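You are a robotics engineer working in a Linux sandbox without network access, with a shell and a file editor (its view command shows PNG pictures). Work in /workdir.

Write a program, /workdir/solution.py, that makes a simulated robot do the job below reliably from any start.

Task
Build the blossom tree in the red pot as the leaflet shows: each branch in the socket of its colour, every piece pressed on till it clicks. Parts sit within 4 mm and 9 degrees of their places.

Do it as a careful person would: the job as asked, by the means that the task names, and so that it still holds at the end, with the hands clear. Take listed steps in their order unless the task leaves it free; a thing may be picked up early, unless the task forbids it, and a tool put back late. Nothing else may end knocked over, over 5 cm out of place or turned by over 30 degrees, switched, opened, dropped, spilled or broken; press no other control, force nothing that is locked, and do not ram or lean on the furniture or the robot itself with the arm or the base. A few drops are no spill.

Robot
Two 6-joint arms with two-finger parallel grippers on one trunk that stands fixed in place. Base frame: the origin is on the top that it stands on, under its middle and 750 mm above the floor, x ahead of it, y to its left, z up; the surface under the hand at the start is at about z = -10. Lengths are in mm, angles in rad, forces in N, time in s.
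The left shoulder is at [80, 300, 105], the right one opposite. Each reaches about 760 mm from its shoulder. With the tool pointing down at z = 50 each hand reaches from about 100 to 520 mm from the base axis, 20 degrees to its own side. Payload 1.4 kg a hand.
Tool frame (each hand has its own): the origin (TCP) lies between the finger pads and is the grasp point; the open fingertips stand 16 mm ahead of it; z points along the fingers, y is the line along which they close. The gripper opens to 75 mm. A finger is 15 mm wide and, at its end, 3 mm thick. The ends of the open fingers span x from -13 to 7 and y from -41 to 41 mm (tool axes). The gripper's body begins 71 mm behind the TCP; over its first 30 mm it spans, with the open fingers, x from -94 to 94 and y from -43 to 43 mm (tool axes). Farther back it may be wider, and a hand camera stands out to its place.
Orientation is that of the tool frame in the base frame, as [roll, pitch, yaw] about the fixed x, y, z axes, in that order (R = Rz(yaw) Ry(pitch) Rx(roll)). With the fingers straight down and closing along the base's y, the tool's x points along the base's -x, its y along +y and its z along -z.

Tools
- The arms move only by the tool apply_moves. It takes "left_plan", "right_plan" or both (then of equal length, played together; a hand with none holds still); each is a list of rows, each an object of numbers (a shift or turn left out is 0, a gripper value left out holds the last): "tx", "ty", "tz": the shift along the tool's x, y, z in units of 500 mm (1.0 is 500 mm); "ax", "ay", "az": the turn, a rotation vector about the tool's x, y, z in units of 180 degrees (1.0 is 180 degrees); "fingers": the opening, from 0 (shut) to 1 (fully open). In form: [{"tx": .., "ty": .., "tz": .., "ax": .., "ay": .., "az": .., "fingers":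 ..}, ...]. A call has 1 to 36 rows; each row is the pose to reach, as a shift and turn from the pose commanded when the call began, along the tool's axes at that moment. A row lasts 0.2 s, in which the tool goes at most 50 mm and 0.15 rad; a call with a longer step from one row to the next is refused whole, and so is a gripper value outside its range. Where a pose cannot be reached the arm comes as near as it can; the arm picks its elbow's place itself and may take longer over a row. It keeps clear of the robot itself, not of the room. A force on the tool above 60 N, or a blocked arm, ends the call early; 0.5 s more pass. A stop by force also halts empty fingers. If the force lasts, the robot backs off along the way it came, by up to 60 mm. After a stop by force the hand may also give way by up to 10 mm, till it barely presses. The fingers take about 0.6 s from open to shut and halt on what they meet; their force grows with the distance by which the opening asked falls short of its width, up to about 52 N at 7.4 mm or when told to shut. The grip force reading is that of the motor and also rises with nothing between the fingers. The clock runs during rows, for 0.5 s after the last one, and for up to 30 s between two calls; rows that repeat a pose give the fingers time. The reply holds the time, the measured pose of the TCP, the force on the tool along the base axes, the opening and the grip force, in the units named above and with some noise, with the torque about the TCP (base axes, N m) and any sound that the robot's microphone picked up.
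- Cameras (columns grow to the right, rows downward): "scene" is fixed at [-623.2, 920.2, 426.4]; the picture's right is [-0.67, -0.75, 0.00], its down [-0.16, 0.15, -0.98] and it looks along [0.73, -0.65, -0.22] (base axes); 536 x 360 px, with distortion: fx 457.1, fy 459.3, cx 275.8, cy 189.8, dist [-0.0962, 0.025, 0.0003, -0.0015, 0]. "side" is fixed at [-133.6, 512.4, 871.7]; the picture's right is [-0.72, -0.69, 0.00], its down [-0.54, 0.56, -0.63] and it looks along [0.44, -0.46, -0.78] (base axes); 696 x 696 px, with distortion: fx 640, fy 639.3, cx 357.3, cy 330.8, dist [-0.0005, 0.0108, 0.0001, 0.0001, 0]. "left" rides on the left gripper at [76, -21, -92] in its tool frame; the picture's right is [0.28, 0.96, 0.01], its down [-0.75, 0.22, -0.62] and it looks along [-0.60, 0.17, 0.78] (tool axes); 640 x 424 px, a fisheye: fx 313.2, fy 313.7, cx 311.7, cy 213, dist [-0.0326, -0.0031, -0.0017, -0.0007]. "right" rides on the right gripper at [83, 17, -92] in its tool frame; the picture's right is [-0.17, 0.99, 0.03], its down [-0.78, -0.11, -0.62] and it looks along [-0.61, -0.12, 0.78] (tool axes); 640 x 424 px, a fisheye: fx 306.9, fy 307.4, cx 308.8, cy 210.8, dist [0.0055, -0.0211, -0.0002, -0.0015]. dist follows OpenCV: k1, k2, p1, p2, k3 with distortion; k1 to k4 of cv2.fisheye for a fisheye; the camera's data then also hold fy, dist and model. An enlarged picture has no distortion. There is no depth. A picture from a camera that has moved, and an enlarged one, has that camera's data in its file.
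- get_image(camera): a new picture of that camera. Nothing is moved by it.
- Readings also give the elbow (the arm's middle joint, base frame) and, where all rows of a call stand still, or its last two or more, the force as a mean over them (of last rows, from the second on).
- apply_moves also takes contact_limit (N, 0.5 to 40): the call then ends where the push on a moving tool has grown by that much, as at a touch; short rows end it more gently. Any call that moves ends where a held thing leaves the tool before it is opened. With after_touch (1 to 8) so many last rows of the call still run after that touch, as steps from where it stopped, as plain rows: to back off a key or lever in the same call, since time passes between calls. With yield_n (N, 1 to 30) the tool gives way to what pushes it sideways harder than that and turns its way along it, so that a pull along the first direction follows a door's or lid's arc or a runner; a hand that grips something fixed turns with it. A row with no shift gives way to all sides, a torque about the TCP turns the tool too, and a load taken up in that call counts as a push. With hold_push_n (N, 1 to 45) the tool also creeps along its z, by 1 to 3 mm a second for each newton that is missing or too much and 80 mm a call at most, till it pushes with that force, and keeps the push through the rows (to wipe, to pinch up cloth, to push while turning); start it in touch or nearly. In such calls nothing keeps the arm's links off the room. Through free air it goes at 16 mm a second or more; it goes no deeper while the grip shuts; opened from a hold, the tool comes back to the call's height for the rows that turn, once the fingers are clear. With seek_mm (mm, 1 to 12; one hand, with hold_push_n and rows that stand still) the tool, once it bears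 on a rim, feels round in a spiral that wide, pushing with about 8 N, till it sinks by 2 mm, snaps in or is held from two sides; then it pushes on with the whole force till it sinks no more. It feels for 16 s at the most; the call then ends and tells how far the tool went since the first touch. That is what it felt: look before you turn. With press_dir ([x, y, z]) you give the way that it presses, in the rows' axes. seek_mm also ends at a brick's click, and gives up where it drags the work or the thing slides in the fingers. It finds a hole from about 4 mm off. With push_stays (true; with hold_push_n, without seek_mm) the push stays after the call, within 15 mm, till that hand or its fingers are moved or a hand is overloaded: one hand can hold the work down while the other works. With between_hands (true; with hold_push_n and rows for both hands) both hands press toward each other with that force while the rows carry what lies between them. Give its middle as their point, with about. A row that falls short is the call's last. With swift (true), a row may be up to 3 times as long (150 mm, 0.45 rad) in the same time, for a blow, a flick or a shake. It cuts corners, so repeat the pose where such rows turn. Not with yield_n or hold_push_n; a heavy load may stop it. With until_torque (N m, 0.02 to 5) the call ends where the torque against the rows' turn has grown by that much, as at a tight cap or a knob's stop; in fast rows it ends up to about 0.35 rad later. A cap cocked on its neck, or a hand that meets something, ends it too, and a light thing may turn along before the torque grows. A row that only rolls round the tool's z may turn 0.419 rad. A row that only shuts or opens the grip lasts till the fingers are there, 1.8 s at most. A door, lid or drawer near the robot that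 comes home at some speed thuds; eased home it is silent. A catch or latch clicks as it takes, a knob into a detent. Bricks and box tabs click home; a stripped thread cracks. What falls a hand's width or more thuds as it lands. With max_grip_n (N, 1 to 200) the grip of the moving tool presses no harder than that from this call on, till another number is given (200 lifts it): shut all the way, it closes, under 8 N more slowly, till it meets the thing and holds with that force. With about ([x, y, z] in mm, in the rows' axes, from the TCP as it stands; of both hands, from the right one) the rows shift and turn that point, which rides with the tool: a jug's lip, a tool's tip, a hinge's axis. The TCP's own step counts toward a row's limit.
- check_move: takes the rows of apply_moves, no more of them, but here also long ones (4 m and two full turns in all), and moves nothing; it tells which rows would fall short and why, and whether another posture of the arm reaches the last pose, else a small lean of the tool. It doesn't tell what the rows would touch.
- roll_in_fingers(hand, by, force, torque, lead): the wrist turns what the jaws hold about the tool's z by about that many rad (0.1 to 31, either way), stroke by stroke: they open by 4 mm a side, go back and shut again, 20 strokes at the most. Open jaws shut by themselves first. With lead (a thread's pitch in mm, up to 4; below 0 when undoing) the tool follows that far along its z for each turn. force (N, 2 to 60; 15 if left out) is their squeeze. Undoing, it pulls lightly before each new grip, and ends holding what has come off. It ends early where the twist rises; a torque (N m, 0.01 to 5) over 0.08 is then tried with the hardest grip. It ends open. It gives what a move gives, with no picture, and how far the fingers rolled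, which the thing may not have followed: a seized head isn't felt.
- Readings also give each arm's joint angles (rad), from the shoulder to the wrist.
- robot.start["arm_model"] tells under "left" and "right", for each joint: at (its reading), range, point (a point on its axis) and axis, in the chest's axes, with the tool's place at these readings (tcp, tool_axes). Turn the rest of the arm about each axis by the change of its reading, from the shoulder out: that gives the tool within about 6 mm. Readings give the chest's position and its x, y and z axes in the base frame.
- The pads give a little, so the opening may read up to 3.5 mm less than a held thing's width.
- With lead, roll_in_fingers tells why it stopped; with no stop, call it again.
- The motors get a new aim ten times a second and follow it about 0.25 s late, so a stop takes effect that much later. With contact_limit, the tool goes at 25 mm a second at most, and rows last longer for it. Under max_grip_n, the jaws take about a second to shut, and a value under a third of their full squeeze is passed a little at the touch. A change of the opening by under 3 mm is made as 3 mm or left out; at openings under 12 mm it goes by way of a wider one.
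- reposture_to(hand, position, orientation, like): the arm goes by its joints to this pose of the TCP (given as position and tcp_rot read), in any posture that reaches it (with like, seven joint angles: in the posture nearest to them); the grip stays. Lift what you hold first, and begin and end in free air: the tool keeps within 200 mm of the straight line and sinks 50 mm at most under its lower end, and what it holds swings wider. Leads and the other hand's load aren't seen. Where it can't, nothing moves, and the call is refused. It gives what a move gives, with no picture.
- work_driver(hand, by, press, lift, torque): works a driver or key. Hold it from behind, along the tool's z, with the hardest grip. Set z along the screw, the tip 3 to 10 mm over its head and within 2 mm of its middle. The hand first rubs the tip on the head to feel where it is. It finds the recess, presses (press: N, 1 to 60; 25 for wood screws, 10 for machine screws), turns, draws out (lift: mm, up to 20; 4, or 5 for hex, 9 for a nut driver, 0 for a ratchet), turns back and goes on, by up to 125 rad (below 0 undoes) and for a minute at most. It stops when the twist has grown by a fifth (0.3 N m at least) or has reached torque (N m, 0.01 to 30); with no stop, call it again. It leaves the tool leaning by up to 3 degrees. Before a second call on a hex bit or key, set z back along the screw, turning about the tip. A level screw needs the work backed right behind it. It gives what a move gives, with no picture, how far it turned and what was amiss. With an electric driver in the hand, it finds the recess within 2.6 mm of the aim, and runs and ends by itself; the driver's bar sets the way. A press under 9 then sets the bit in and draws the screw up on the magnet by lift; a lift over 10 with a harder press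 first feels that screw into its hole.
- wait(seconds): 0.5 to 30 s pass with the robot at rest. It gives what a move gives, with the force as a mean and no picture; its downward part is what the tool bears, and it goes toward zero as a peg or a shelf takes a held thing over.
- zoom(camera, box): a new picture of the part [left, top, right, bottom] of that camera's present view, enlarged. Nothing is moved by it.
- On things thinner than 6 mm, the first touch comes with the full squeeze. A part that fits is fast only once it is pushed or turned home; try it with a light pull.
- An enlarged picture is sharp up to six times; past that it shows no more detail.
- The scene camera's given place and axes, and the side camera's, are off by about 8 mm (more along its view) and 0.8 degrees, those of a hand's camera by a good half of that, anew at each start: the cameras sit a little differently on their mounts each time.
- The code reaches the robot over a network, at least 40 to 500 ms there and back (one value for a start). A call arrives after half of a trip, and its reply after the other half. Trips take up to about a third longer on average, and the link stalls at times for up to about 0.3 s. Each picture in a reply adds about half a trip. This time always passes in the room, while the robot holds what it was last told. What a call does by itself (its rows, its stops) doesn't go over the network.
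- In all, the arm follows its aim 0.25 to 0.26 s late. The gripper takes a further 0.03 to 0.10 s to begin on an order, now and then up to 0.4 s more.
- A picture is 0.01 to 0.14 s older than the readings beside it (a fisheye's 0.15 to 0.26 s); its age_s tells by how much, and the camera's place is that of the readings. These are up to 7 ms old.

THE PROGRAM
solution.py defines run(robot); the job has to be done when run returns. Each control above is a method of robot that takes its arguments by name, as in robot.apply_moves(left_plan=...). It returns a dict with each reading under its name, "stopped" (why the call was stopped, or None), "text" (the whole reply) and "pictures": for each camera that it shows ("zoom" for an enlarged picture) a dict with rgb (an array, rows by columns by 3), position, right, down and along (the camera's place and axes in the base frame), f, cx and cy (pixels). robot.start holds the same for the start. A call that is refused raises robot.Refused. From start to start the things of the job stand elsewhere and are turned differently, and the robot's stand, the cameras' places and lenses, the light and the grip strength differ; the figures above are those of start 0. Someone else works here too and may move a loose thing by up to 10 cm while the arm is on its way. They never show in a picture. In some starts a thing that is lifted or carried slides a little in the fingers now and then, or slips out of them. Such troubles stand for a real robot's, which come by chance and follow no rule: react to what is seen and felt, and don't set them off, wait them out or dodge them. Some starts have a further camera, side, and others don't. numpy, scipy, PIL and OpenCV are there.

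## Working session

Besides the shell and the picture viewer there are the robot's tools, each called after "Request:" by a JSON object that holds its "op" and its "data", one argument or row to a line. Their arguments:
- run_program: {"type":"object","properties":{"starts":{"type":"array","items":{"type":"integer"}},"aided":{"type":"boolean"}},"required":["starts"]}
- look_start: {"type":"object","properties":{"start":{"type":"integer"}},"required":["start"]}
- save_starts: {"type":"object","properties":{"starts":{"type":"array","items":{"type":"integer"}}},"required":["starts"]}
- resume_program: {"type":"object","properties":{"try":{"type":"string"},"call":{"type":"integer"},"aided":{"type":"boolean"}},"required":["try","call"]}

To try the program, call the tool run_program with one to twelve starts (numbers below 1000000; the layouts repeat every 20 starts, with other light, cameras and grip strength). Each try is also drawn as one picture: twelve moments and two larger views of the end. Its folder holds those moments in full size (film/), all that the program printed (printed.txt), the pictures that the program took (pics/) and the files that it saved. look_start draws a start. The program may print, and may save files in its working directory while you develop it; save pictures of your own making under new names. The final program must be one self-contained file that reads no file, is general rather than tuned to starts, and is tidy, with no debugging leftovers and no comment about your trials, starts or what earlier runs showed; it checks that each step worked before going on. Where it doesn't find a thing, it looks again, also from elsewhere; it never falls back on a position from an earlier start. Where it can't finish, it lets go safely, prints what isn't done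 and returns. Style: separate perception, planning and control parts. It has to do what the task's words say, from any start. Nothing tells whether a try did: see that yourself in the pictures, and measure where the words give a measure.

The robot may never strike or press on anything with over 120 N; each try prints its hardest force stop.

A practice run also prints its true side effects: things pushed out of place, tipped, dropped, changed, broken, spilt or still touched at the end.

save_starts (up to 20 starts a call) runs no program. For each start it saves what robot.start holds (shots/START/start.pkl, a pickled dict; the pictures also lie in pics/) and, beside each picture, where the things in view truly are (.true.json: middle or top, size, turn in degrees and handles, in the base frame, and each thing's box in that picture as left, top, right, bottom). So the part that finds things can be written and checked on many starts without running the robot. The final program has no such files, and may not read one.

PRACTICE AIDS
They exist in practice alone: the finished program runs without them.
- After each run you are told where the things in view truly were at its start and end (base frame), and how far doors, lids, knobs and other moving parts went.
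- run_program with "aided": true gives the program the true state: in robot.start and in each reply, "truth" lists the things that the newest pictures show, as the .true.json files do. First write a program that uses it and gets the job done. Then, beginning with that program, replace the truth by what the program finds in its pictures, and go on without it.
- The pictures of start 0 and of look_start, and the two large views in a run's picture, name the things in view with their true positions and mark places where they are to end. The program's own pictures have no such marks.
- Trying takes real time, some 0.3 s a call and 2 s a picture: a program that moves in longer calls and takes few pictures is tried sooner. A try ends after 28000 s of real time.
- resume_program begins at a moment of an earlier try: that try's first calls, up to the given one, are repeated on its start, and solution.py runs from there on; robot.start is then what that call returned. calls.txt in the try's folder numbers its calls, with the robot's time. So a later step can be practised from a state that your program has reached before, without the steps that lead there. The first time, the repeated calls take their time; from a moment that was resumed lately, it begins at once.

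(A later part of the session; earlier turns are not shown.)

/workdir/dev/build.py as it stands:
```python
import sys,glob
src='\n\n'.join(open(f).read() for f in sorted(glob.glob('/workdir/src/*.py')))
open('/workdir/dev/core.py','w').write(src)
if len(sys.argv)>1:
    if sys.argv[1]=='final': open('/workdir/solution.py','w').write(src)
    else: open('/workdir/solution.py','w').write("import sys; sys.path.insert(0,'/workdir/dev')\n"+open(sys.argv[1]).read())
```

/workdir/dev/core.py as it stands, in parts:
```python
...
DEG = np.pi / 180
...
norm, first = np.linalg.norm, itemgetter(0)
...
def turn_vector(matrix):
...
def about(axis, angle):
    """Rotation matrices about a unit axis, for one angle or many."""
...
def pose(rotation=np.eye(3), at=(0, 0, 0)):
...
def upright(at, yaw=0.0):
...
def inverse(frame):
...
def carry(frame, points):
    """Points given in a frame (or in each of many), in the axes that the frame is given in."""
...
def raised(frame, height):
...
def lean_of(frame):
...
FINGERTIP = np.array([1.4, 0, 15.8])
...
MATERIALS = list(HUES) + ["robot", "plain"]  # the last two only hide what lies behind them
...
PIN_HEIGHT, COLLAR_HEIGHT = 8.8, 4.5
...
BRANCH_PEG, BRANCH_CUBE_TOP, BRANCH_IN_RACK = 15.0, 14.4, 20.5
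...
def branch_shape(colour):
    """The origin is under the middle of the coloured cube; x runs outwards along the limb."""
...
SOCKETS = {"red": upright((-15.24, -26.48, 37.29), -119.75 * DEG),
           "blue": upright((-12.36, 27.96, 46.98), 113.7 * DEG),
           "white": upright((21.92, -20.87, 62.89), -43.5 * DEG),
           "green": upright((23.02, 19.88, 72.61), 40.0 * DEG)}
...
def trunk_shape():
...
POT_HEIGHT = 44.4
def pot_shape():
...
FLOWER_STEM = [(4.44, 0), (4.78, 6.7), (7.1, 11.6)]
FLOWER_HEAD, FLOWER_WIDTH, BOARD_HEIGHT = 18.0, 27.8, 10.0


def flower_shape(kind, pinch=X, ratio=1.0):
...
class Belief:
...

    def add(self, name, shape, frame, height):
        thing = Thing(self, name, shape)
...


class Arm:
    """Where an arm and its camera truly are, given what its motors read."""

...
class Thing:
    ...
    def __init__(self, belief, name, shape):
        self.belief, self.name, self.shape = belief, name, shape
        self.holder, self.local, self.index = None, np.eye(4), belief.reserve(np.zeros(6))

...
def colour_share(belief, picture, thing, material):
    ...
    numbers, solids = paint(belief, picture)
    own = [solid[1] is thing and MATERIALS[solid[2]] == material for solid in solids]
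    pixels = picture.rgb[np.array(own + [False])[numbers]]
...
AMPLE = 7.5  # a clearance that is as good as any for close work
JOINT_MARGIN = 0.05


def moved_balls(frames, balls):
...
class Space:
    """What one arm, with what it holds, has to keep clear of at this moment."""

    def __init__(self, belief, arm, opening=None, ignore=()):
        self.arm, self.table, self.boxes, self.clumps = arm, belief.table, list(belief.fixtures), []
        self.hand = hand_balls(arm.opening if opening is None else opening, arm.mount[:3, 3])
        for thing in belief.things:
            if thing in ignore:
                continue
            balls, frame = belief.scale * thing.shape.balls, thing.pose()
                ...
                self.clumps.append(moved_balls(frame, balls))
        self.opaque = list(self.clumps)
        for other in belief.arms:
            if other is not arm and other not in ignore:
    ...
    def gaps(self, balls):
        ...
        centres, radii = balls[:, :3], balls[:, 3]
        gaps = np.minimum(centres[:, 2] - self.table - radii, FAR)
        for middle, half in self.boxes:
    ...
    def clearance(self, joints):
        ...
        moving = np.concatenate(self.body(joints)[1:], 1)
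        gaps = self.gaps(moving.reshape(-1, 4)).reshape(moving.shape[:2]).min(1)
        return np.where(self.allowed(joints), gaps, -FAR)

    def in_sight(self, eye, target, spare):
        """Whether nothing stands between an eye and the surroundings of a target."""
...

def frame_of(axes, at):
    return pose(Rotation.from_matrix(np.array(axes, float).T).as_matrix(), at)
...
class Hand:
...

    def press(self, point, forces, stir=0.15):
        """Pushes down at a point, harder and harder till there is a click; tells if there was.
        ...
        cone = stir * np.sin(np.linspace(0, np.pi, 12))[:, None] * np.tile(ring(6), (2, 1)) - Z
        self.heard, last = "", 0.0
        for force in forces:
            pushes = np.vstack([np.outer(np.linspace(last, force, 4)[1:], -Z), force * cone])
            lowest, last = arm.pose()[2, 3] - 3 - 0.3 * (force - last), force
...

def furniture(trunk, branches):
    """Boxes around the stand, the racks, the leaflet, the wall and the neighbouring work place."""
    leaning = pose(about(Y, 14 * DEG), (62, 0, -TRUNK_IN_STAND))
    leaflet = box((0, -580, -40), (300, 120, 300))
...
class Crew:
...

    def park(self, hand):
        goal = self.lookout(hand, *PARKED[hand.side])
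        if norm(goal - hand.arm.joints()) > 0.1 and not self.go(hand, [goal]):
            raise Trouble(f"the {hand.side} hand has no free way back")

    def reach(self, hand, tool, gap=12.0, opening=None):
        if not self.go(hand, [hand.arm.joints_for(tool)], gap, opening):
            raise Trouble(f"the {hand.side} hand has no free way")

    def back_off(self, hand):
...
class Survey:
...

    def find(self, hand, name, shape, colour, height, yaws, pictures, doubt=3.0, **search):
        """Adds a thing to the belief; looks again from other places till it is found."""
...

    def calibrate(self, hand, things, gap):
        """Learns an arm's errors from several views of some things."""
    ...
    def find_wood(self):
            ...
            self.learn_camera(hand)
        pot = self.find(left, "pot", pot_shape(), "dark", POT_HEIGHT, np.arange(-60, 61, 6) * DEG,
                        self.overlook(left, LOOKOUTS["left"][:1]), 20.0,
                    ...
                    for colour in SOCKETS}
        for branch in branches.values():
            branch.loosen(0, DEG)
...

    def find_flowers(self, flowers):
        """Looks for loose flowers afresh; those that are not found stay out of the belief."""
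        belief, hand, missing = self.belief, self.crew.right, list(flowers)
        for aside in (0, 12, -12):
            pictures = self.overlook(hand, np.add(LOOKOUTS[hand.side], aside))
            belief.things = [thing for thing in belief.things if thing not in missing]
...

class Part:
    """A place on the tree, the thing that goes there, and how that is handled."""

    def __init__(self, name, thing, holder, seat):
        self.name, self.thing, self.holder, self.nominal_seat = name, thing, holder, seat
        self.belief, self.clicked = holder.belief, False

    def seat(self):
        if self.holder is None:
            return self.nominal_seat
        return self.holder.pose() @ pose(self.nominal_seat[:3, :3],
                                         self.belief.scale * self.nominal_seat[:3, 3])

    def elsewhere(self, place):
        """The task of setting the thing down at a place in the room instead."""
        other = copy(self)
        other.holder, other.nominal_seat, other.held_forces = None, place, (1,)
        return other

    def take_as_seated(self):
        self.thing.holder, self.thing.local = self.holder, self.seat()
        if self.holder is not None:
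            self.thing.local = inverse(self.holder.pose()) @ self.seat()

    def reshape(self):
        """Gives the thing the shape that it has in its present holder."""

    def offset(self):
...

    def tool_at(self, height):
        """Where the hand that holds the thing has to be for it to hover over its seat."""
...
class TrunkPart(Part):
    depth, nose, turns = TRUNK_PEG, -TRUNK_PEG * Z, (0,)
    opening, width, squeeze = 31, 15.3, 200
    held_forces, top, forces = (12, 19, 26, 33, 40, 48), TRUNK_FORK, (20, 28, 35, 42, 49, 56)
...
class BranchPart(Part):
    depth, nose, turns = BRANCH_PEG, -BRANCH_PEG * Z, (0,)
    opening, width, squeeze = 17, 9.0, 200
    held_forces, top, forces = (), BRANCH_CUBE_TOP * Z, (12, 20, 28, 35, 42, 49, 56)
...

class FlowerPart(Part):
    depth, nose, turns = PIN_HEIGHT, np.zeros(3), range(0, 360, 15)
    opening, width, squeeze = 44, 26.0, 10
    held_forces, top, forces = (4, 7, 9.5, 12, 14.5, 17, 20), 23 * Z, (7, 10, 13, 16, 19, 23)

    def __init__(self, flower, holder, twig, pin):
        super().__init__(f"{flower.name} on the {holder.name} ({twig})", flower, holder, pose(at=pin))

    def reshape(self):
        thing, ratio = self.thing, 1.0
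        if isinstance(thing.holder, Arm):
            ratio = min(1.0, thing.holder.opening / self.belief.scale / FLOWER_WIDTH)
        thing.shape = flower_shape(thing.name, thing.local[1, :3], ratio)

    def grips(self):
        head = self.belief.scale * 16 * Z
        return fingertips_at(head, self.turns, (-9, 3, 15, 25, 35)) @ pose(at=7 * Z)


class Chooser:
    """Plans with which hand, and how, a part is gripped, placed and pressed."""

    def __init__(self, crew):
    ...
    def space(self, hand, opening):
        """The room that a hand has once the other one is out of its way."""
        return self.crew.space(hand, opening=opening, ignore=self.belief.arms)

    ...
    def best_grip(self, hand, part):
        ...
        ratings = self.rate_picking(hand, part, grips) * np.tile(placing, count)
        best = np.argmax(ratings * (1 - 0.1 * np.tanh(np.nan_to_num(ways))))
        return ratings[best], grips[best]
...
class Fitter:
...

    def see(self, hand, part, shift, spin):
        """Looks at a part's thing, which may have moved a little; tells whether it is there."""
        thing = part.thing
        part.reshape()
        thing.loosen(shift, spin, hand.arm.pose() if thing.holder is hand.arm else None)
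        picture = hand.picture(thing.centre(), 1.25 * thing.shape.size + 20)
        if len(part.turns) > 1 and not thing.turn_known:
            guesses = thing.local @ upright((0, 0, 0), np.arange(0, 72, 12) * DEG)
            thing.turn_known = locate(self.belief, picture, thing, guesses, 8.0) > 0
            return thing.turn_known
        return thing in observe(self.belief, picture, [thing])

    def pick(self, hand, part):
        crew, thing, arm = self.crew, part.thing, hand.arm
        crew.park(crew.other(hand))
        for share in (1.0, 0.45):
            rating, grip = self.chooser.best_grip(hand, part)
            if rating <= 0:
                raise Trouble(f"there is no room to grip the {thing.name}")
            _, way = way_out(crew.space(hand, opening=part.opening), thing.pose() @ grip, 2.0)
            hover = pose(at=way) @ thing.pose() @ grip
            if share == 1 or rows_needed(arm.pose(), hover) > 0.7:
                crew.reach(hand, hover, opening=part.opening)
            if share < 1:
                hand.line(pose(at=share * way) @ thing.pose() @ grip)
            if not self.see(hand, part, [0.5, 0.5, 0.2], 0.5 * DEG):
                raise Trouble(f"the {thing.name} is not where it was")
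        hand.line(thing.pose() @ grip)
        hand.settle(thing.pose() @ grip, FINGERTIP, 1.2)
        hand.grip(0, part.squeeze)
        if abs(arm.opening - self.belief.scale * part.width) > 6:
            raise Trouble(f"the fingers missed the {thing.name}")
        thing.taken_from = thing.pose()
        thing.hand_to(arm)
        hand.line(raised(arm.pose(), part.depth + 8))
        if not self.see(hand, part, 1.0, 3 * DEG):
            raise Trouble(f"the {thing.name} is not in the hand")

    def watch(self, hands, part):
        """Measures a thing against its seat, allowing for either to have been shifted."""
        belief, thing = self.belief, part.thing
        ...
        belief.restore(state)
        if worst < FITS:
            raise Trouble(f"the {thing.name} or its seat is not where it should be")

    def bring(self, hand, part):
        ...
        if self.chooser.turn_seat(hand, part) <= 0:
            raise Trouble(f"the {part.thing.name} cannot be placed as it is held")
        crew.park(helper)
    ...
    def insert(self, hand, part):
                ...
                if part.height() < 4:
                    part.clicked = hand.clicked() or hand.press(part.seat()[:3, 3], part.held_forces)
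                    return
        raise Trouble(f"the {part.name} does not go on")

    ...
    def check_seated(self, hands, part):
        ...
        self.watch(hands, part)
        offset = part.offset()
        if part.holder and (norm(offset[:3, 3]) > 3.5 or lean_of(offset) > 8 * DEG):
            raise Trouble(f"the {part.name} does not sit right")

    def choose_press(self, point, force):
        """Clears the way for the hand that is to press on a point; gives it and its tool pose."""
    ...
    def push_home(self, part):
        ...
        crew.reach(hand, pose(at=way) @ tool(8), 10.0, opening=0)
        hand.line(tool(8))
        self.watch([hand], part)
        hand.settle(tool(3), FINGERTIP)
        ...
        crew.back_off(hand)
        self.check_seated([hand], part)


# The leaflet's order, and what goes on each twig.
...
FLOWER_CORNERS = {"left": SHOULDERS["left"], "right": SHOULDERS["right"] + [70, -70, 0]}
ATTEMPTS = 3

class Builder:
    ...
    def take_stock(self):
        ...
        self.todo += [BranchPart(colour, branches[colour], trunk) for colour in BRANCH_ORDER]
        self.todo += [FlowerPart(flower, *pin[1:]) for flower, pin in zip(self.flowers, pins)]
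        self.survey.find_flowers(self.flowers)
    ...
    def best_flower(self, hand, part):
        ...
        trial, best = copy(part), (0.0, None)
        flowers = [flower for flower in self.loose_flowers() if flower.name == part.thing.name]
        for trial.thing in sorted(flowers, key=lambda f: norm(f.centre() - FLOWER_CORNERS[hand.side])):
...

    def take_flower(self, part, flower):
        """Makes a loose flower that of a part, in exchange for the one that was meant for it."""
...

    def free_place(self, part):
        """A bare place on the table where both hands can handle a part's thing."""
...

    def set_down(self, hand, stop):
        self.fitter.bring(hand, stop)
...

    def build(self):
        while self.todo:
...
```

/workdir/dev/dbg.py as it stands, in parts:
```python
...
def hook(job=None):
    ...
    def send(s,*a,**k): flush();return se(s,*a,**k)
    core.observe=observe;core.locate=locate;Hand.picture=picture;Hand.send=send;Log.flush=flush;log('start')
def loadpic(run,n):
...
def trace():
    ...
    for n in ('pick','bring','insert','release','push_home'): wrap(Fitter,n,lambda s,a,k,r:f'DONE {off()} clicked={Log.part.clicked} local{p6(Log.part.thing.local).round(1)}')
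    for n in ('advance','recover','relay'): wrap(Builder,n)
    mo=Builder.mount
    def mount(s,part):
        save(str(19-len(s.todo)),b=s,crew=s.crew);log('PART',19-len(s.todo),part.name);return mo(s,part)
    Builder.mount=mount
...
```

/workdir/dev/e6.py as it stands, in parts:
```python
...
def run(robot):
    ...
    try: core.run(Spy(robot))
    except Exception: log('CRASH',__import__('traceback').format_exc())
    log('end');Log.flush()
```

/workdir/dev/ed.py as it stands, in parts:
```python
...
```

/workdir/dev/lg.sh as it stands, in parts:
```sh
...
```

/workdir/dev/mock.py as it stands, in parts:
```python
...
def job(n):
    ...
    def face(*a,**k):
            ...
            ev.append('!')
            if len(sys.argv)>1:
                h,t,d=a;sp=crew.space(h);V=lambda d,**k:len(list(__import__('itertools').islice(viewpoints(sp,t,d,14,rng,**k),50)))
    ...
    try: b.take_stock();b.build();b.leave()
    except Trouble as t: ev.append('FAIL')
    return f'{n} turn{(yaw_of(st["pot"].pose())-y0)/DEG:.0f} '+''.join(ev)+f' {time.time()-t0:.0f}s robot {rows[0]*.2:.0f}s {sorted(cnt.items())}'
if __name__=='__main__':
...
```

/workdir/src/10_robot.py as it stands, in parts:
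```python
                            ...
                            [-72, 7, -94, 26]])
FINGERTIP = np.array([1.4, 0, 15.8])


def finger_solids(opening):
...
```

View /workdir/view/a.png

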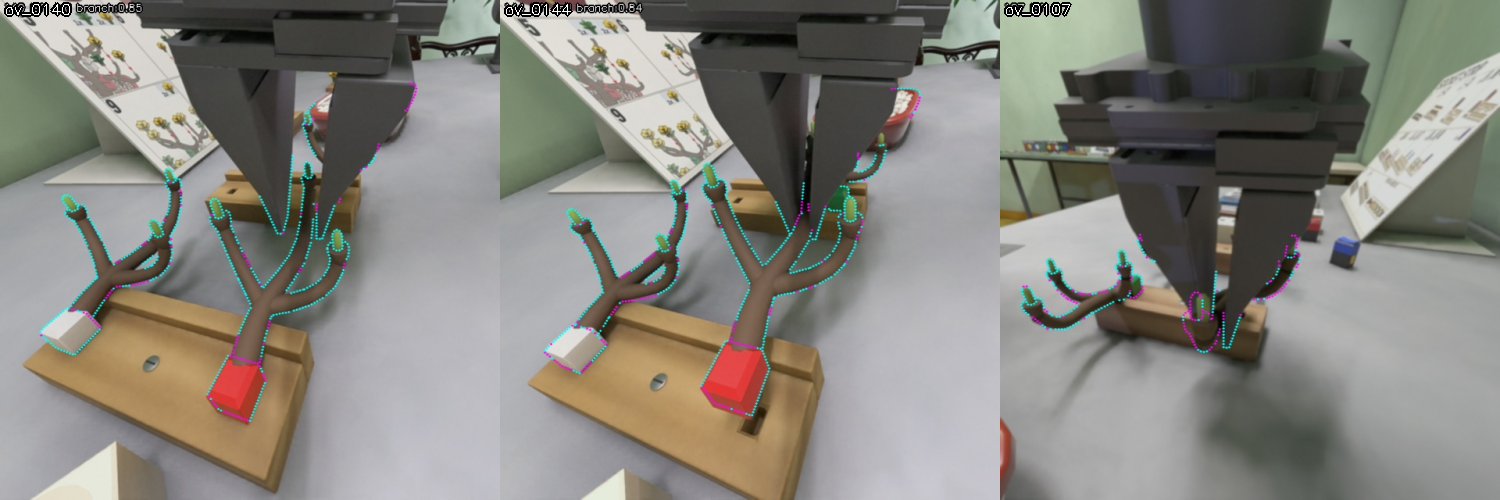

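```bash
cd /workdir/dev; ./lg.sh 038_start5 130 | sed -n '/PART 5/,/^276/p' | head -34; rm -f ../view/a.png; R=../runs/038_start; python3 m.py a 3 500 ${R}5/ov_0261.jpg ${R}5/ov_0262.jpg ${R}6/ov_0284.jpg ${R}7/ov_0481.jpg;  ./lg.sh 038_start6 130 | sed -n '/PART 5/,/^284/p'
```

```text
247 PART 5 sprig on the red (right)
247 best_flower right 0.52 [209. -258. 17.]
250 locate 250 right loc sprig:90
251 line e[0.1 0.4 0.1] r F[0 -1 0] op44.0 g0 
252 see 252 right sprig:92 
253 line e[-1. 0.1 -0.2] r F[0 0 0] op44.0 g0 
254 grip r F[4 1 1] op24.4 g9 
255 line e[-1.9 -0.7 -1.7] r F[0 0 -1] op24.1 g8 
256 see 256 right sprig:90 
256 pick DONE clicked=False local[6.8 0.1 23.2 -156.2 -5.5 104.3]
256 turn_seat right 0.66
258 bring DONE off[-0.2 -0.4 19.2 -0.3 -0.4 -0.3] clicked=False local[6.8 0.1 23.2 -156.2 -5.5 104.3]
260 see 259 right sprig:79 pot:94 trunk:59 red:64 blue:85 
260 see 260 left sprig:79 pot:47 red:77 
260 watch off[1.1 -1.9 18.9 -0.6 0.1 -1. ]
261 line e[0.2 0.5 0.5] r F[0 0 0] op24.1 g8 off[-0.1 -0.6 13.7 -0.2 -0.1 -0.2]
263 see 262 right sprig:80 pot:91 trunk:58 red:70 blue:74 
263 see 263 left sprig:83 pot:45 red:75 
263 watch off[-0.3 -0.4 14. -0.1 0. -0.4]
264 feel_down r F[0 -1 2] op24.1 g7 off[0. -0.3 6.1 -0.6 0. 0.1]
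265 line e[-0.7 -1.1 -2.7] r F[-1 -1 -1] op24.1 g7 off[0.4 1.4 10.4 0.4 -0. 0.2]
267 see 266 right sprig:79 pot:87 trunk:55 red:69 blue:81 
267 see 267 left sprig:85 pot:44 red:76 
267 watch off[-0.1 2. 10.6 1.5 0.2 -0.4]
268 line e[0.6 -0. 0.9] r F[-1 2 2] op24.1 g8 off[-0.7 -0.2 13.1 -0.3 0.2 0.1]
269 feel_down r F[0 -2 0] op24.1 g7 off[-0.4 -0. 5.9 -0.4 0.1 0. ]
270 line e[0. -0.1 5.2] r F[0 1 4] op23.8 g8 off[-0.1 -0.1 5.8 -0.5 0.1 -0.1]
271 line e[-0.6 -1.1 -1.7] r F[0 -1 -1] op24.1 g8 off[0.2 1.3 11.4 0.2 0.1 -0.1]
273 see 272 right sprig:81 pot:87 trunk:56 red:67 blue:81 
273 see 273 left sprig:87 pot:50 red:75 
273 watch off[0.2 1.7 11.9 0.7 0.2 -0.2]
274 line e[0.4 0.8 1. ] r F[0 1 0] op24.1 g8 off[-0.2 -0.8 13.1 0.1 0. -0.3]
275 feel_down r F[0 -2 1] op24.1 g8 off[0.2 -0.6 5.9 -0.5 -0.1 -0.1]
276 line e[0.2 0.4 5.3] r F[0 0 5] op23.8 g7 off[-0.1 -0.8 5.8 -0.7 0. -0.2]
281 PART 5 sprig on the red (right)
281 best_flower right 0.57 [237. -334. 19.]
284 locate 284 right loc sprig:00[ WARN:0@0.007] global loadsave.cpp:275 findDecoder imread_('../runs/038_start5/ov_0261.jpg'): can't open/read file: check file path/integrity
Traceback (most recent call last):
  File "/workdir/dev/m.py", line 7, in <module>
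    s=w/im.shape[1]
        ^^^^^^^^
AttributeError: 'NoneType' object has no attribute 'shape'
```

```bash
cd /workdir/dev; rm -f ../view/a.png; R=../runs/038_start; python3 m.py a 3 530 ${R}5/ov_0262.jpg ${R}5/ov_0263.jpg ${R}5/ov_0266.jpg ${R}6/ov_0284.jpg ${R}7/ov_0481.jpg ${R}6/ov_0296.jpg
```

```text
(no output)
```

View /workdir/view/a.png

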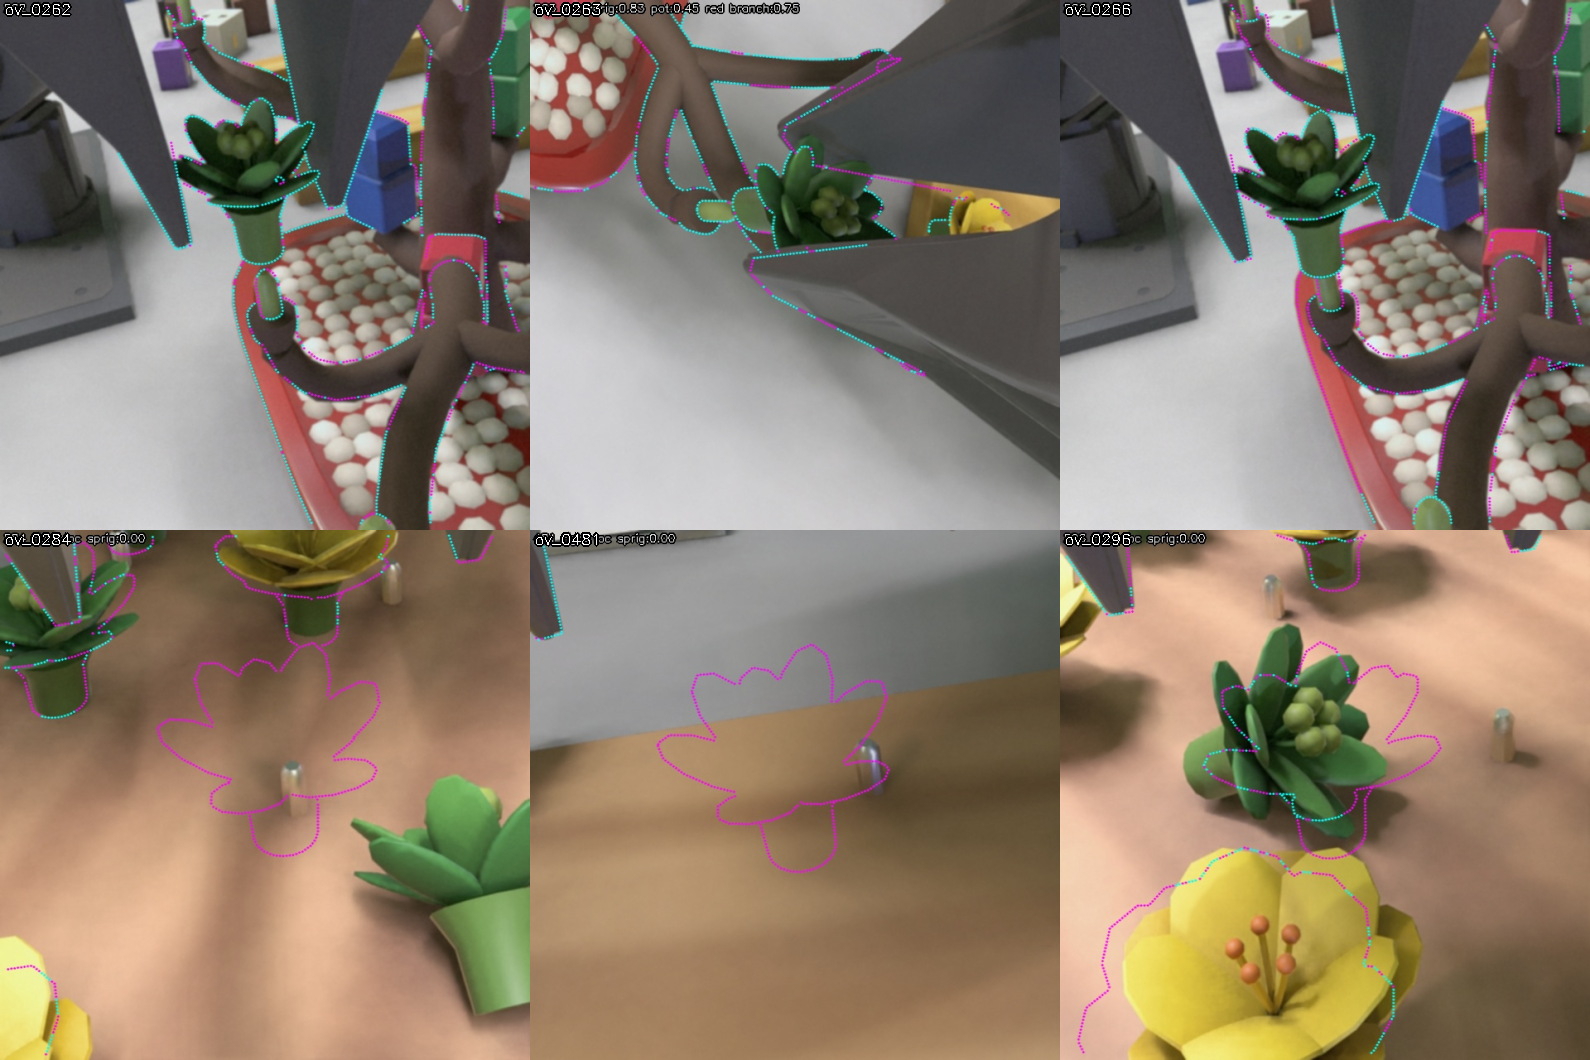

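```bash
cd /workdir/dev; cat > q.py <<'E'
from dbg import *
ims=[]
for r,n in (('038_start6',296),('038_start6',308),('038_start7',493),('038_start7',505),('038_start6',284),('038_start5',250)):
    p=loadpic(r,n);B=p.arm.belief;tc=inverse(p.arm.camera())
    t=min((t for t in B.things if t.name in PETALS),key=lambda t:norm(p.project(carry(tc,t.centre()))-320)+1e4*(carry(tc,t.centre())[2]<50))
    t0=time.time();head=pose(at=B.scale*15*Z)
    turns=[about(Z,a*DEG)@about(Y,l*DEG)@about(Z,s*DEG) for l,step in ((0,360),(52,24),(90,24),(180,360)) for a in range(0,360,step) for s in range(0,72,18)]
    G=pose(np.array(turns),t.point(15*Z))@inverse(head)
    t.loosen(4,10*DEG)
    s=locate(B,p,t,G,12);print(n,s,'%.1f'%(time.time()-t0),lean_of(t.pose())/DEG,t.pose()[2,3]-B.table,t.centre());ims.append(draw(B,p,[t],size=400))
sheet(ims)
E
rm -f ../view/a.png; python3 q.py
```

```text
296 0.9263157894736842 1.7 56.022472314055044 16.840790654644703 [ 210.32 -312.71   19.25]
308 0.9236111111111112 1.7 55.95745927260132 16.916597245832442 [ 210.13 -313.41   19.37]
493 0.8384146341463414 1.9 56.323474171329416 14.525520449967946 [ 288.65 -302.39   17.01]
505 0.8468468468468469 1.9 56.353184430738125 14.277153129108411 [ 288.73 -302.37   16.75]
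284 0.0 2.0 0.0 10.397034023729159 [ 237.14 -334.     18.84]
250 0.9208860759493671 1.9 0.5876651298974866 13.757536064152246 [ 208.12 -254.23   20.34]
```

View /workdir/view/a.png

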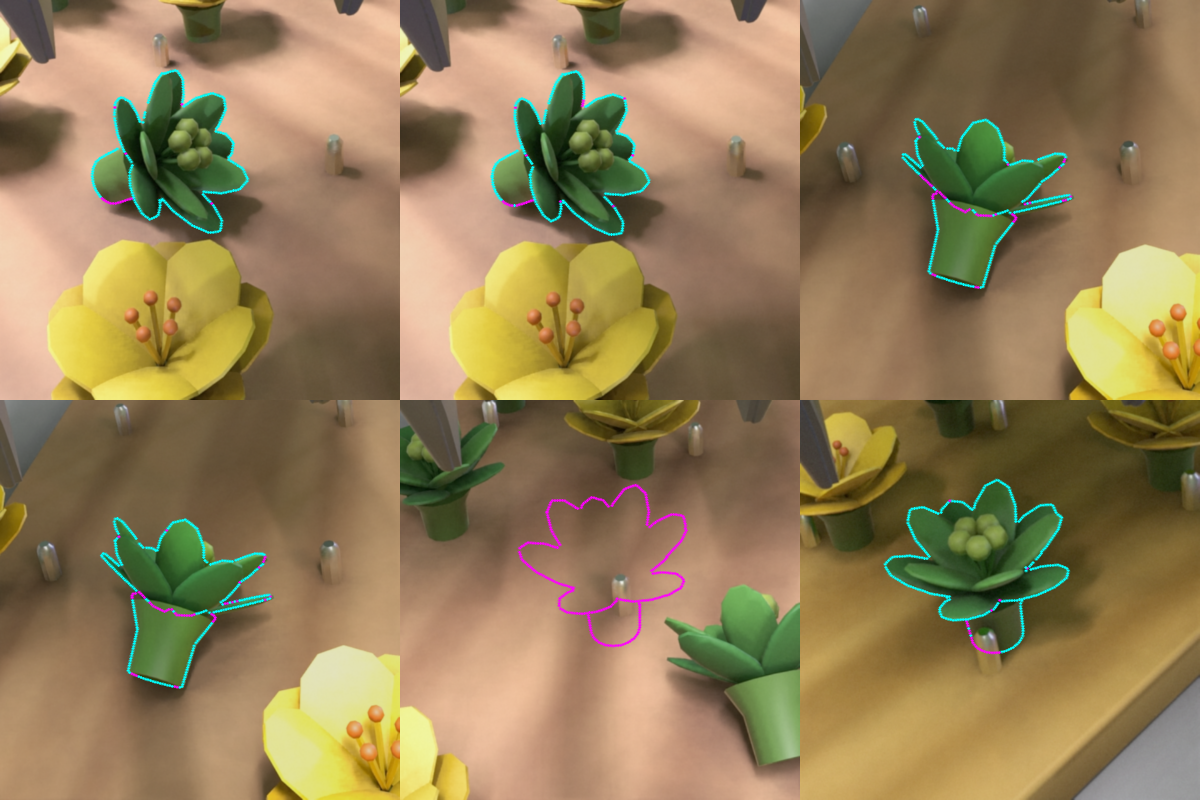

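```bash
cd /workdir/dev; cat > q.py <<'E'
from ed import *
# planning
sub('40','''JOINT_MARGIN = 0.05
''','''JOINT_MARGIN = 0.05
CLUTTER = 14.0  # how high over the table all but fingers and parts keep, for the flowers' board
''')
sub('40','''    """What one arm, with what it holds, has to keep clear of at this moment."""

    def __init__(self, belief, arm, opening=None, ignore=()):
''','''    """What one arm, with what it holds, has to keep clear of at this moment.

    A wary space counts gaps the less, the farther from the fingertips they are, as a grip that is
    slightly askew shifts those parts the most.
    """

    def __init__(self, belief, arm, opening=None, ignore=(), wary=False):
''')
sub('40','''        self.opaque = list(self.clumps)
''','''        self.opaque, self.wary = list(self.clumps), wary
''')
sub('40','self.table - radii, FAR)','self.table - radii - CLUTTER * (radii > 10), FAR)')
sub('40','''.reshape(moving.shape[:2]).min(1)
        return np.where(self.allowed(joints), gaps, -FAR)''','''.reshape(moving.shape[:2])
        if self.wary:
            gaps[:, -len(self.hand):] /= np.maximum(1, norm(self.hand[:, :3], axis=1) / 45)
        return np.where(self.allowed(joints), gaps.min(1), -FAR)''')
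# control
sub('50','''def frame_of''','''class BadGrip(Trouble):
    """A thing has to be gripped anew."""


def frame_of''')
sub('50','''    def press(''','''    def holds(self):
        return self.arm.opening > 3 and self.value("gripper_force") > 1

    def press(''')
# parts
swap('70','class Part:','    def take_as_seated','''class Part:
    """A place on the tree, the thing that goes there, and how that is handled."""

    def __init__(self, name, thing, holder, seat):
        self.name, self.thing, self.holder, self.nominal_seat = name, thing, holder, seat
        self.belief, self.placed, self.clicked, self.bad_grips = holder.belief, False, False, []

    def seat(self):
        if self.holder is None:
            return self.nominal_seat
        return self.holder.pose() @ pose(self.nominal_seat[:3, :3],
                                         self.belief.scale * self.nominal_seat[:3, 3])

    def elsewhere(self, place):
        """The task of setting the thing down at a place in the room instead."""
        other = copy(self)
        other.holder, other.nominal_seat, other.held_forces = None, place, (1,)
        return other

    def guesses(self, wide):
        """Poses to look for the thing in; it may have swivelled between the fingers."""
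        if not (wide and isinstance(self.thing.holder, Arm)):
            return self.thing.local[None]
        swivels = pose(about(Y, np.arange(-60, 61, 10) * DEG), PINCH) @ pose(at=-PINCH)
        return swivels @ self.thing.local

''')
sub('70','opening, width, squeeze = 31, 15.3, 200','opening, width, pinch, squeeze = 31, 15.3, 0, 200')
sub('70','opening, width, squeeze = 17, 9.0, 200','opening, width, pinch, squeeze = 17, 9.0, 0, 200')
swap('70','class FlowerPart','    def reshape','''class FlowerPart(Part):
    """The fingers pinch a flower only a little, as its hole narrows when it is squashed."""

    depth, nose, turns = PIN_HEIGHT, np.zeros(3), range(0, 360, 15)
    opening, width, pinch, squeeze = 42, 26.0, 24.8, 14
    held_forces, top, forces = (4, 7, 9.5, 12, 14.5, 17, 20), 23 * Z, (7, 10, 13, 16, 19, 23)

    def __init__(self, flower, flowers, holder, twig, pin):
        super().__init__(f"{flower.name} on the {holder.name} ({twig})", flower, holder, pose(at=pin))
        self.choices = [other for other in flowers if other.name == flower.name]

    def guesses(self, wide):
        """A flower may also have toppled, and its turn about the stem may be unknown."""
        thing, poses, head = self.thing, super().guesses(wide), self.belief.scale * 15 * Z
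        if wide and not isinstance(thing.holder, Arm):
            leans = [about(Z, way * DEG) @ about(Y, lean * DEG) for lean in FLOWER_RESTS
                     for way in range(0, 360, 24 if lean % 180 else 360)]
            poses = pose(np.array(leans), carry(thing.local, head)) @ pose(at=-head)
        spins = np.arange(0, 72, 18 if wide else 72 if thing.turn_known else 12) * DEG
        return (poses[:, None] @ upright((0, 0, 0), spins)).reshape(-1, 4, 4)

''')
sub('70','self.turns, (-9, 3, 15, 25, 35))','self.turns, (-30, -20, -9, 3, 15, 25, 35))')
sub('20','''FLOWER_HEAD, FLOWER_WIDTH, BOARD_HEIGHT = 18.0, 27.8, 10.0
''','''FLOWER_HEAD, FLOWER_WIDTH, BOARD_HEIGHT = 18.0, 27.8, 10.0
FLOWER_RESTS = (0, 56, 90, 180)  # the leans at which a flower can lie, in degrees
''')
sub('10','''FINGERTIP = np.array([1.4, 0, 15.8])
''','''FINGERTIP = np.array([1.4, 0, 15.8])
PINCH = FINGERTIP - 7 * Z  # where things are held
''')
sub('70','opening=opening, ignore=self.belief.arms)','opening=opening, ignore=self.belief.arms, wary=True)')
sub('70','''        best = np.argmax(ratings * (1''','''        for bad in part.bad_grips:
            ratings *= np.tanh(0.1 + norm(turn_vector(inverse(bad) @ grips), axis=1) / 0.4)
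        best = np.argmax(ratings * (1''')
swap('70','    def see(','    def watch','''    def see(self, hand, part, shift, spin):
        """Looks at a part's thing, which may have moved a little; tells whether it is there."""
        belief, thing = self.belief, part.thing
        part.reshape()
        thing.loosen(shift, spin, thing.holder.pose() if isinstance(thing.holder, Arm) else None)
        picture, before = hand.picture(thing.centre(), 1.25 * thing.shape.size + 20), belief.snapshot()
        share = locate(belief, picture, thing, part.guesses(wide=False), 8.0)
        if share < 0.75:
            narrow = belief.snapshot()
            belief.restore(before)
            thing.loosen(5.0, 10 * DEG, pose(at=thing.centre()))
            wide = locate(belief, picture, thing, part.guesses(wide=True), 14.0)
            if wide > max(share + 0.05, 0.62):
                share = wide
            else:
                belief.restore(narrow)
        thing.turn_known = share > 0.5
        return thing.turn_known

    def approach(self, hand, part):
        """Brings the open fingers near a thing, looking at it on the way; gives the grip."""
        crew, thing, hoped = self.crew, part.thing, 0.0
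        crew.park(crew.other(hand))
        for share in (1.0, 0.45, 0.45, 0.45):
            rating, grip = self.chooser.best_grip(hand, part)
            if rating <= 0.3 * hoped:
                raise Trouble(f"there is too little room to grip the {thing.name}")
            hoped, tool = rating, thing.pose() @ grip
            _, way = way_out(crew.space(hand, opening=part.opening), tool, 2.0)
            if share == 1 or rows_needed(hand.arm.pose(), pose(at=way) @ tool) > 0.7:
                crew.reach(hand, pose(at=way) @ tool, opening=part.opening)
            if share < 1:
                hand.line(pose(at=share * way) @ tool)
            if not self.see(hand, part, [0.5, 0.5, 0.2], 0.5 * DEG):
                break
            change = inverse(tool) @ thing.pose() @ grip
            if share < 1 and norm(change[:3, 3]) < 4 and norm(turn_vector(change)) < 4 * DEG:
                return grip
        raise Trouble(f"the {thing.name} is not where it was")

    def pick(self, hand, part):
        thing, arm = part.thing, hand.arm
        grip = self.approach(hand, part)
        thing.taken_from, thing.turn_known = thing.pose(), False
        hand.line(thing.pose() @ grip)
        hand.settle(thing.pose() @ grip, FINGERTIP, 1.2)
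        hand.grip(self.belief.scale * part.pinch, part.squeeze)
        if not hand.holds() or abs(arm.opening - self.belief.scale * part.width) > 6:
            raise Trouble(f"the fingers missed the {thing.name}")
        thing.turn_known = True
        thing.hand_to(arm)
        hand.line(raised(arm.pose(), part.depth + 8))
        self.see(hand, part, 1.0, 3 * DEG)
        if not hand.holds():
            raise Trouble(f"the {thing.name} is not in the hand")

''')
sub('70','''raise Trouble(f"the {part.thing.name} cannot be placed''','''raise BadGrip(f"the {part.thing.name} cannot be placed''')
sub('70','''raise Trouble(f"the {part.name} does not go on")''','''raise BadGrip(f"the {part.name} does not go on")''')
sub('70','''        if worst < FITS:
''','''        if worst < FITS and tree:
''')
sub('70','''        part.reshape()
        hand.grip(part.opening)
''','''        part.reshape()
        part.placed = True
        hand.grip(part.opening)
''')
# builder
sub('80','[FlowerPart(flower, *pin[1:]) for flower, pin in zip(self.flowers, pins)]','[FlowerPart(flower, self.flowers, *pin[1:])\n                      for flower, pin in zip(self.flowers, pins)]')
sub('80','if flower.name == part.thing.name]','if flower in part.choices]')
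swap('80','    def take_flower','    def free_place','')
swap('80','    def set_down','    def build','''    def move_neighbour(self, part):
        """Takes away the flower that hems in those for a part the most."""
        loose = self.loose_flowers()
        pairs = [(norm(other.centre() - flower.centre()), other) for flower in loose for other in loose
                 if flower in part.choices and other not in part.choices]
        distance, neighbour = min(pairs, key=first, default=(np.inf, None))
        if distance < 60:
            stop = part.elsewhere(self.free_place(part))
            stop.choices = [neighbour]
            self.mount(stop)
            part.nominal_seat = self.free_place(part)

    def choose_flower(self, part):
        """Settles which flower a part gets; gives the hand for it.

        A flower that this hand cannot take well is first stood on a free place of the table.
        """
        part.thing = next(flower for flower in part.choices if flower.holder is None)
        hands, enough = self.crew.hands, 0.0
        if part.holder:
            left, right = (self.chooser.rate_placing(hand, part).max() for hand in hands)
            hands, enough = [hands[int(right > min(left, 0.45))]], 0.2 * max(left, right)

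        def best():
            return max(((*self.best_flower(hand, part), hand) for hand in hands), key=first)

        rating, flower, hand = best()
        if rating <= enough and set(part.choices) & set(self.loose_flowers()):
            if part.holder:
                self.mount(part.elsewhere(self.free_place(part)))
            elif len(part.choices) > 1:
                self.move_neighbour(part)
            _, flower, hand = best()
        if flower is None:
            part.thing.turn_known = False
            raise Trouble(f"no {part.thing.name} can be gripped")
        part.thing = flower
        return hand

    def fetch(self, part):
        """Gets a part's thing into a hand that can place it."""
        if isinstance(part, FlowerPart):
            hand = self.choose_flower(part)
        else:
            left, right = (self.chooser.best_grip(hand, part)[0] for hand in self.crew.hands)
            hand = self.crew.hands[int(right > 2 * left)]
        self.fitter.pick(hand, part)
        return hand

    def advance(self, part):
        """Does what is left to do for a part."""
        if not part.placed:
            hand = self.holding(part) or self.fetch(part)
            if not part.clicked:
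                self.fitter.bring(hand, part)
                self.fitter.insert(hand, part)
                if part.clicked and part.holder is self.pot:
                    self.turn_tree(hand)
            self.fitter.release(hand, part)
        if part.holder and not part.clicked:
            self.fitter.push_home(part)

    def free_hands(self, part):
        """Gets both hands into free air; gives the one that still holds a part's thing."""
        carrier = self.holding(part)
        if carrier and carrier.holds():
            carrier.line(raised(carrier.arm.pose(), part.depth + 5))
        elif carrier:
            part.thing.hand_to(None)
            part.reshape()
            self.belief.things.remove(part.thing)
            carrier, part.thing.turn_known = None, False
        for hand in self.crew.hands:
            if hand is not carrier and 3 < hand.arm.opening < part.opening - 3:
                hand.grip(part.opening)
            self.crew.back_off(hand)
        return carrier

    def recover(self, part, trouble):
        """Finds out afresh how things stand after a step went wrong."""
        if part.clicked and not part.placed:
            return
        crew, thing, carrier = self.crew, part.thing, self.free_hands(part)
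        if carrier and (isinstance(trouble, BadGrip) or not self.fitter.see(carrier, part, 2, 5 * DEG)):
            part.bad_grips.append(inverse(thing.local))
            place = self.free_place(part) if thing in self.flowers else thing.taken_from
            self.advance(part.elsewhere(place))
        if part.holder and (carrier or part.placed):
            self.survey.find_tree(self.pot, crew.other(carrier))
        if part.holder and part.placed and not part.clicked and not self.fitter.is_seated(part):
            part.placed = False
            thing.hand_to(None)
        if thing.holder is None and not thing.turn_known:
            if thing in self.flowers:
                self.survey.find_flowers([f for f in self.flowers if not (f.holder or f.turn_known)])
            elif thing not in self.belief.things:
                raise SystemExit(print("WOOD LOST"))

    def mount(self, part):
        trouble = None
        for _ in range(ATTEMPTS):
            try:
                if trouble:
                    self.recover(part, trouble)
                return self.advance(part)
            except Trouble as error:
                print(f"{part.name}: {error}")
                trouble = error
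        raise Trouble(f"the {part.name} could not be fitted")

''')
sub('80','ATTEMPTS = 3','ATTEMPTS = 4')
swap('70','''        offset = part.offset()
        if part.holder and''','    def choose_press','''        if part.holder and not part.sits():
            raise Trouble(f"the {part.name} does not sit right")

    def is_seated(self, part):
        """Looks closely, from several sides if need be, whether a thing is on its seat."""
        crew, thing = self.crew, part.thing
        for hand in crew.hands:
            crew.park(crew.other(hand))
            if crew.face(hand, thing.centre(), (140, 260), aside=0.8) and self.see(hand, part, 2, 5 * DEG):
                self.watch([hand], part)
                return part.sits()
        return False

''')
sub('70','''    def tool_at(''','''    def sits(self):
        return norm(self.offset()[:3, 3]) < 3.5 and lean_of(self.offset()) < 8 * DEG

    def tool_at(''')
# survey
swap('60','    def find(self','    def calibrate','''    def find(self, hand, thing, colour, height, yaws, pictures, doubt=3.0, **search):
        """Finds a thing that stands upright; looks again from other places till it is found."""
        belief = self.belief
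        for aside in (0, -15, 15, -30):
            if aside:
                pictures = self.overlook(hand, np.add(LOOKOUTS[hand.side], aside))
            before, results = belief.snapshot(), []
            for _, frame in sweep(belief, pictures, thing.shape, height, KIT_AREA, yaws, **search):
                for picture in pictures:
                    thing.stand(frame, height, doubt)
                    share = observe(belief, picture, [thing]).get(thing, 0)
                    if share and colour_share(belief, picture, thing, colour) > 0.5:
                        results.append((share * picture.share_shown(thing), belief.snapshot()))
                    belief.restore(before)
            share, state = max(results, key=first, default=(0, None))
            if share > 0.55:
                belief.restore(state)
                hand.sync()
                return thing
        raise Trouble(f"the {thing.name} was not found")

''')
swap('60','''        pot = self.find(left, "pot"''','''        for branch in branches.values():''','''        pot = self.find(left, belief.add("pot", pot_shape()), "dark", POT_HEIGHT, POT_YAWS,
                        self.overlook(left, LOOKOUTS["left"][:1]), 20.0,
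                        sizes=np.linspace(0.85, 1.15, 7), cell=3.0)
        self.calibrate(left, [pot], 30.0)
        pictures = self.overlook(left, LOOKOUTS["left"])
        trunk = self.find(left, belief.add("trunk", trunk_shape()), "bark", TRUNK_IN_STAND,
                          np.arange(0, 360, 6) * DEG, pictures)
        branches = {colour: self.find(left, belief.add(f"{colour} branch", branch_shape(colour)),
                                      colour, BRANCH_IN_RACK, np.arange(0, 360, 3) * DEG, pictures)
                    for colour in SOCKETS}
''')
sub('60','''

def furniture''','''POT_YAWS = np.arange(-60, 61, 6) * DEG


def furniture''')
sub('60','''    def find_flowers(''','''    def find_tree(self, pot, hand):
        """Looks whether the pot, with all that is on it, is still in its place; else searches it."""
        belief = self.belief
        tree = [thing for thing in belief.things if thing.root() is pot]
        self.crew.park(self.crew.other(hand))
        pot.loosen([8, 8, 0], [0, 0, 6 * DEG])
        for stride in (0.0, 0.5):
            picture = self.fresh_view(hand, pot.point(40 * Z), 270, (190, 300), 25.0, stride)
            shares = observe(belief, picture, tree)
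            if sum(shares.values()) > 0.55 * len(tree):
                return
        self.find(hand, pot, "pin" if tree[1:] else "dark", POT_HEIGHT, POT_YAWS,
                  self.overlook(hand, LOOKOUTS[hand.side][:2]), cell=3.0)

    def find_flowers(''')
sub('60','''        for aside in (0, 12, -12):
''','''        self.crew.park(self.crew.left)
        for aside in (0, 12, -12):
''')
swap('30','    def add(self','class Arm','''    def add(self, name, shape):
        """A new thing, which is out of the way till it is found."""
        self.things.append(Thing(self, name, shape))
        return self.things[-1]


''')
sub('30','''        self.holder, self.local, self.index = None, np.eye(4), belief.reserve(np.zeros(6))''','''        self.holder, self.local, self.index = None, pose(at=-500 * X), belief.reserve(np.zeros(6))''')
sub('30','''    own = [solid[1] is thing and MATERIALS[solid[2]] == material for solid in solids]''','''    family = [other for other in belief.things if other.root() is thing]
    own = [solid[1] in family and MATERIALS[solid[2]] == material for solid in solids]''')
sub('dbg.py',"('advance','recover','relay')","('advance','recover')")
sub('dbg.py',"""        save(str(19""","""        if part.holder is None: log('RELAY',part.seat()[:3,3]);return mo(s,part)
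        save(str(19""")
sub('mock.py',"    Hand.send=send;","    Hand.holds=lambda s:True;Hand.send=send;")
sub('e6.py','except Exception','except BaseException')
E
python3 q.py; python3 build.py e6.py; sed -i 's/ {sorted(cnt.items())}//; s/if len(sys.argv)>1:/if 0:/' mock.py; timeout 570 python3 mock.py 20 21 22 23 24 25 26 27 28 29
```

```text
20 turn0 lllllrrrr!r!!!lrrrl>l>lr!r! 124s robot 1018s
21 turn0 lll!llrrrrrr[blossom on the blue branch (tip): the left hand has no free way back @approach]FAIL 63s robot 509s
22 turn-12 lll!llrrrlr!lrrrlllrr! 104s robot 941s
23 turn0 lllllrrrlr!lrrr>lllrr 83s robot 976s
24 turn0 lll!llrrrrr!!r!rrrrr!rr!r! 111s robot 918s
25 turn-12 lllllrrrr!r!lrrrrrr!rr! 121s robot 969s
26 turn0 rllllrrrrrrrrrrrrrr 76s robot 935s
27 turn0 rllllrrrrrrrrr>[sprig on the green branch (right): no sprig can be gripped @fetch][sprig on the green branch (right): no sprig can be gripped @fetch]FAIL 95s robot 727s
28 turn0 lll!llr!rrlr!l!rrr>lllr!r! 96s robot 970s
29 turn0 lllllrrrr!rlrrr!lllrr! 68s robot 932s
```

```bash
cd /workdir/dev; cat > q.py <<'E'
from ed import *
sub('60','"pin" if tree','"bark" if tree')
swap('60','    def park(','    def reach','''    def park(self, hand):
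        """Takes a hand out of the other one's way; that one may have to make room first."""
        for mover in (hand, self.other(hand), hand):
            goal = self.lookout(mover, *PARKED[mover.side])
            if (norm(goal - mover.arm.joints()) < 0.1 or self.go(mover, [goal])) and mover is hand:
                return
        raise Trouble(f"the {hand.side} hand has no free way back")

''')
sub('50','''        self.heard, last = "", 0.0
        for force in forces:
''','''        last = 0.0
        for force in () if self.clicked() else forces:
''')
sub('70','hand.clicked() or hand.press(','hand.press(')
sub('70','''        hand.line(tool(8))
''','''        hand.heard = ""
        hand.line(tool(8))
''')
sub('70','''        self.check_seated([hand], part)''','''        self.check_seated([hand], part)
        if not part.clicked:
            raise Trouble(f"the {part.name} did not click")''')
sub('mock.py',"ev.append('FAIL')","ev.append('FAIL');pickle.dump((B,b.todo[0]),open(f'/tmp/mock{n}.pkl','wb'))")
E
python3 q.py; python3 build.py e6.py; timeout 570 python3 mock.py 21 27; cat > q.py <<'E'
from dbg import *
B,p=pickle.load(open('/tmp/mock27.pkl','rb'));a=B.arms[1];t=p.thing;print(t.centre(),a.base[:3,3],a.offset/DEG)
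T=t.pose()@p.grips();q=a.joints_for(T);ok=np.flatnonzero(a.room(q)>0)
for w in (0,1):
    sp=Space(B,a,42,B.arms,w);print(rate_tools(sp,T,15).max())
for i in ok[::3]: print(i//7*15,i%7,a.room(q[i]).round(2),a.room(a.joints_for(raised(T[i],15))).round(2),unfolded(q[i]-a.offset),sp.clearance(q[i]),way_out(sp,T[i])[0].round(1))
E
python3 q.py
```

```text
21 turn0 lll!llrrrrrrrrrrr>lrr! 79s robot 976s
27 turn0 rllllrrrrrrrrr>[sprig on the green branch (right): no sprig can be gripped @fetch][sprig on the green branch (right): no sprig can be gripped @fetch]FAIL 92s robot 727s
[ 199.16 -315.     18.49] [  69.25 -298.89  103.44] [-0.47  0.8  -0.25  0.61  0.37 -1.76]
0.5699133379602949
0.5699133379602949
0 0 0.3 0.23 True [-40.] -40.0
0 3 0.56 0.5 True [-40.] -40.0
0 6 0.26 0.32 False [-40.] -40.0
15 2 0.48 0.41 True [-40.] -40.0
15 5 0.35 0.41 False [-40.] -40.0
30 1 0.41 0.34 True [-40.] -40.0
30 4 0.45 0.5 True [-40.] -40.0
45 0 0.36 0.29 True [4.43] 4.7
45 3 0.53 0.46 True [-40.] -40.0
45 6 0.37 0.41 False [-40.] -40.0
60 2 0.49 0.41 True [4.41] 4.7
60 5 0.45 0.39 True [-40.] -40.0
75 1 0.46 0.39 True [4.64] 4.9
75 4 0.45 0.38 True [-40.] -40.0
90 0 0.47 0.39 True [4.48] 4.6
90 3 0.44 0.38 True [-40.] -40.0
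105 0 0.41 0.4 False [-40.] -40.0
105 3 0.41 0.34 False [-40.] -40.0
120 1 0.34 0.37 False [-40.] -40.0
135 0 0.23 0.28 False [-40.] -40.0
150 0 0.17 0.2 False [-40.] -40.0
180 0 0.08 0.05 False [-40.] -40.0
210 0 0.22 0.28 False [-40.] -40.0
225 0 0.31 0.36 False [-40.] -40.0
225 3 0.05 0.05 False [-40.] -40.0
240 2 0.42 0.37 False [-40.] -40.0
255 0 0.47 0.39 False [-40.] 4.1
255 3 0.44 0.37 True [-40.] -40.0
270 0 0.44 0.36 True [-2.32] 4.6
270 3 0.48 0.41 True [-40.] -40.0
270 6 0.05 0.05 False [-40.] -40.0
285 2 0.49 0.41 True [4.67] 4.9
285 5 0.45 0.39 True [-40.] -40.0
300 1 0.43 0.36 True [4.44] 4.6
300 4 0.46 0.48 True [-40.] -40.0
315 0 0.33 0.27 True [-3.43] 4.5
315 3 0.54 0.48 True [-40.] 4.7
315 6 0.32 0.38 False [-40.] -40.0
330 2 0.48 0.41 True [-40.] -40.0
330 5 0.35 0.41 False [-40.] -40.0
345 1 0.39 0.32 True [-40.] -40.0
345 4 0.44 0.49 True [-40.] -40.0
```

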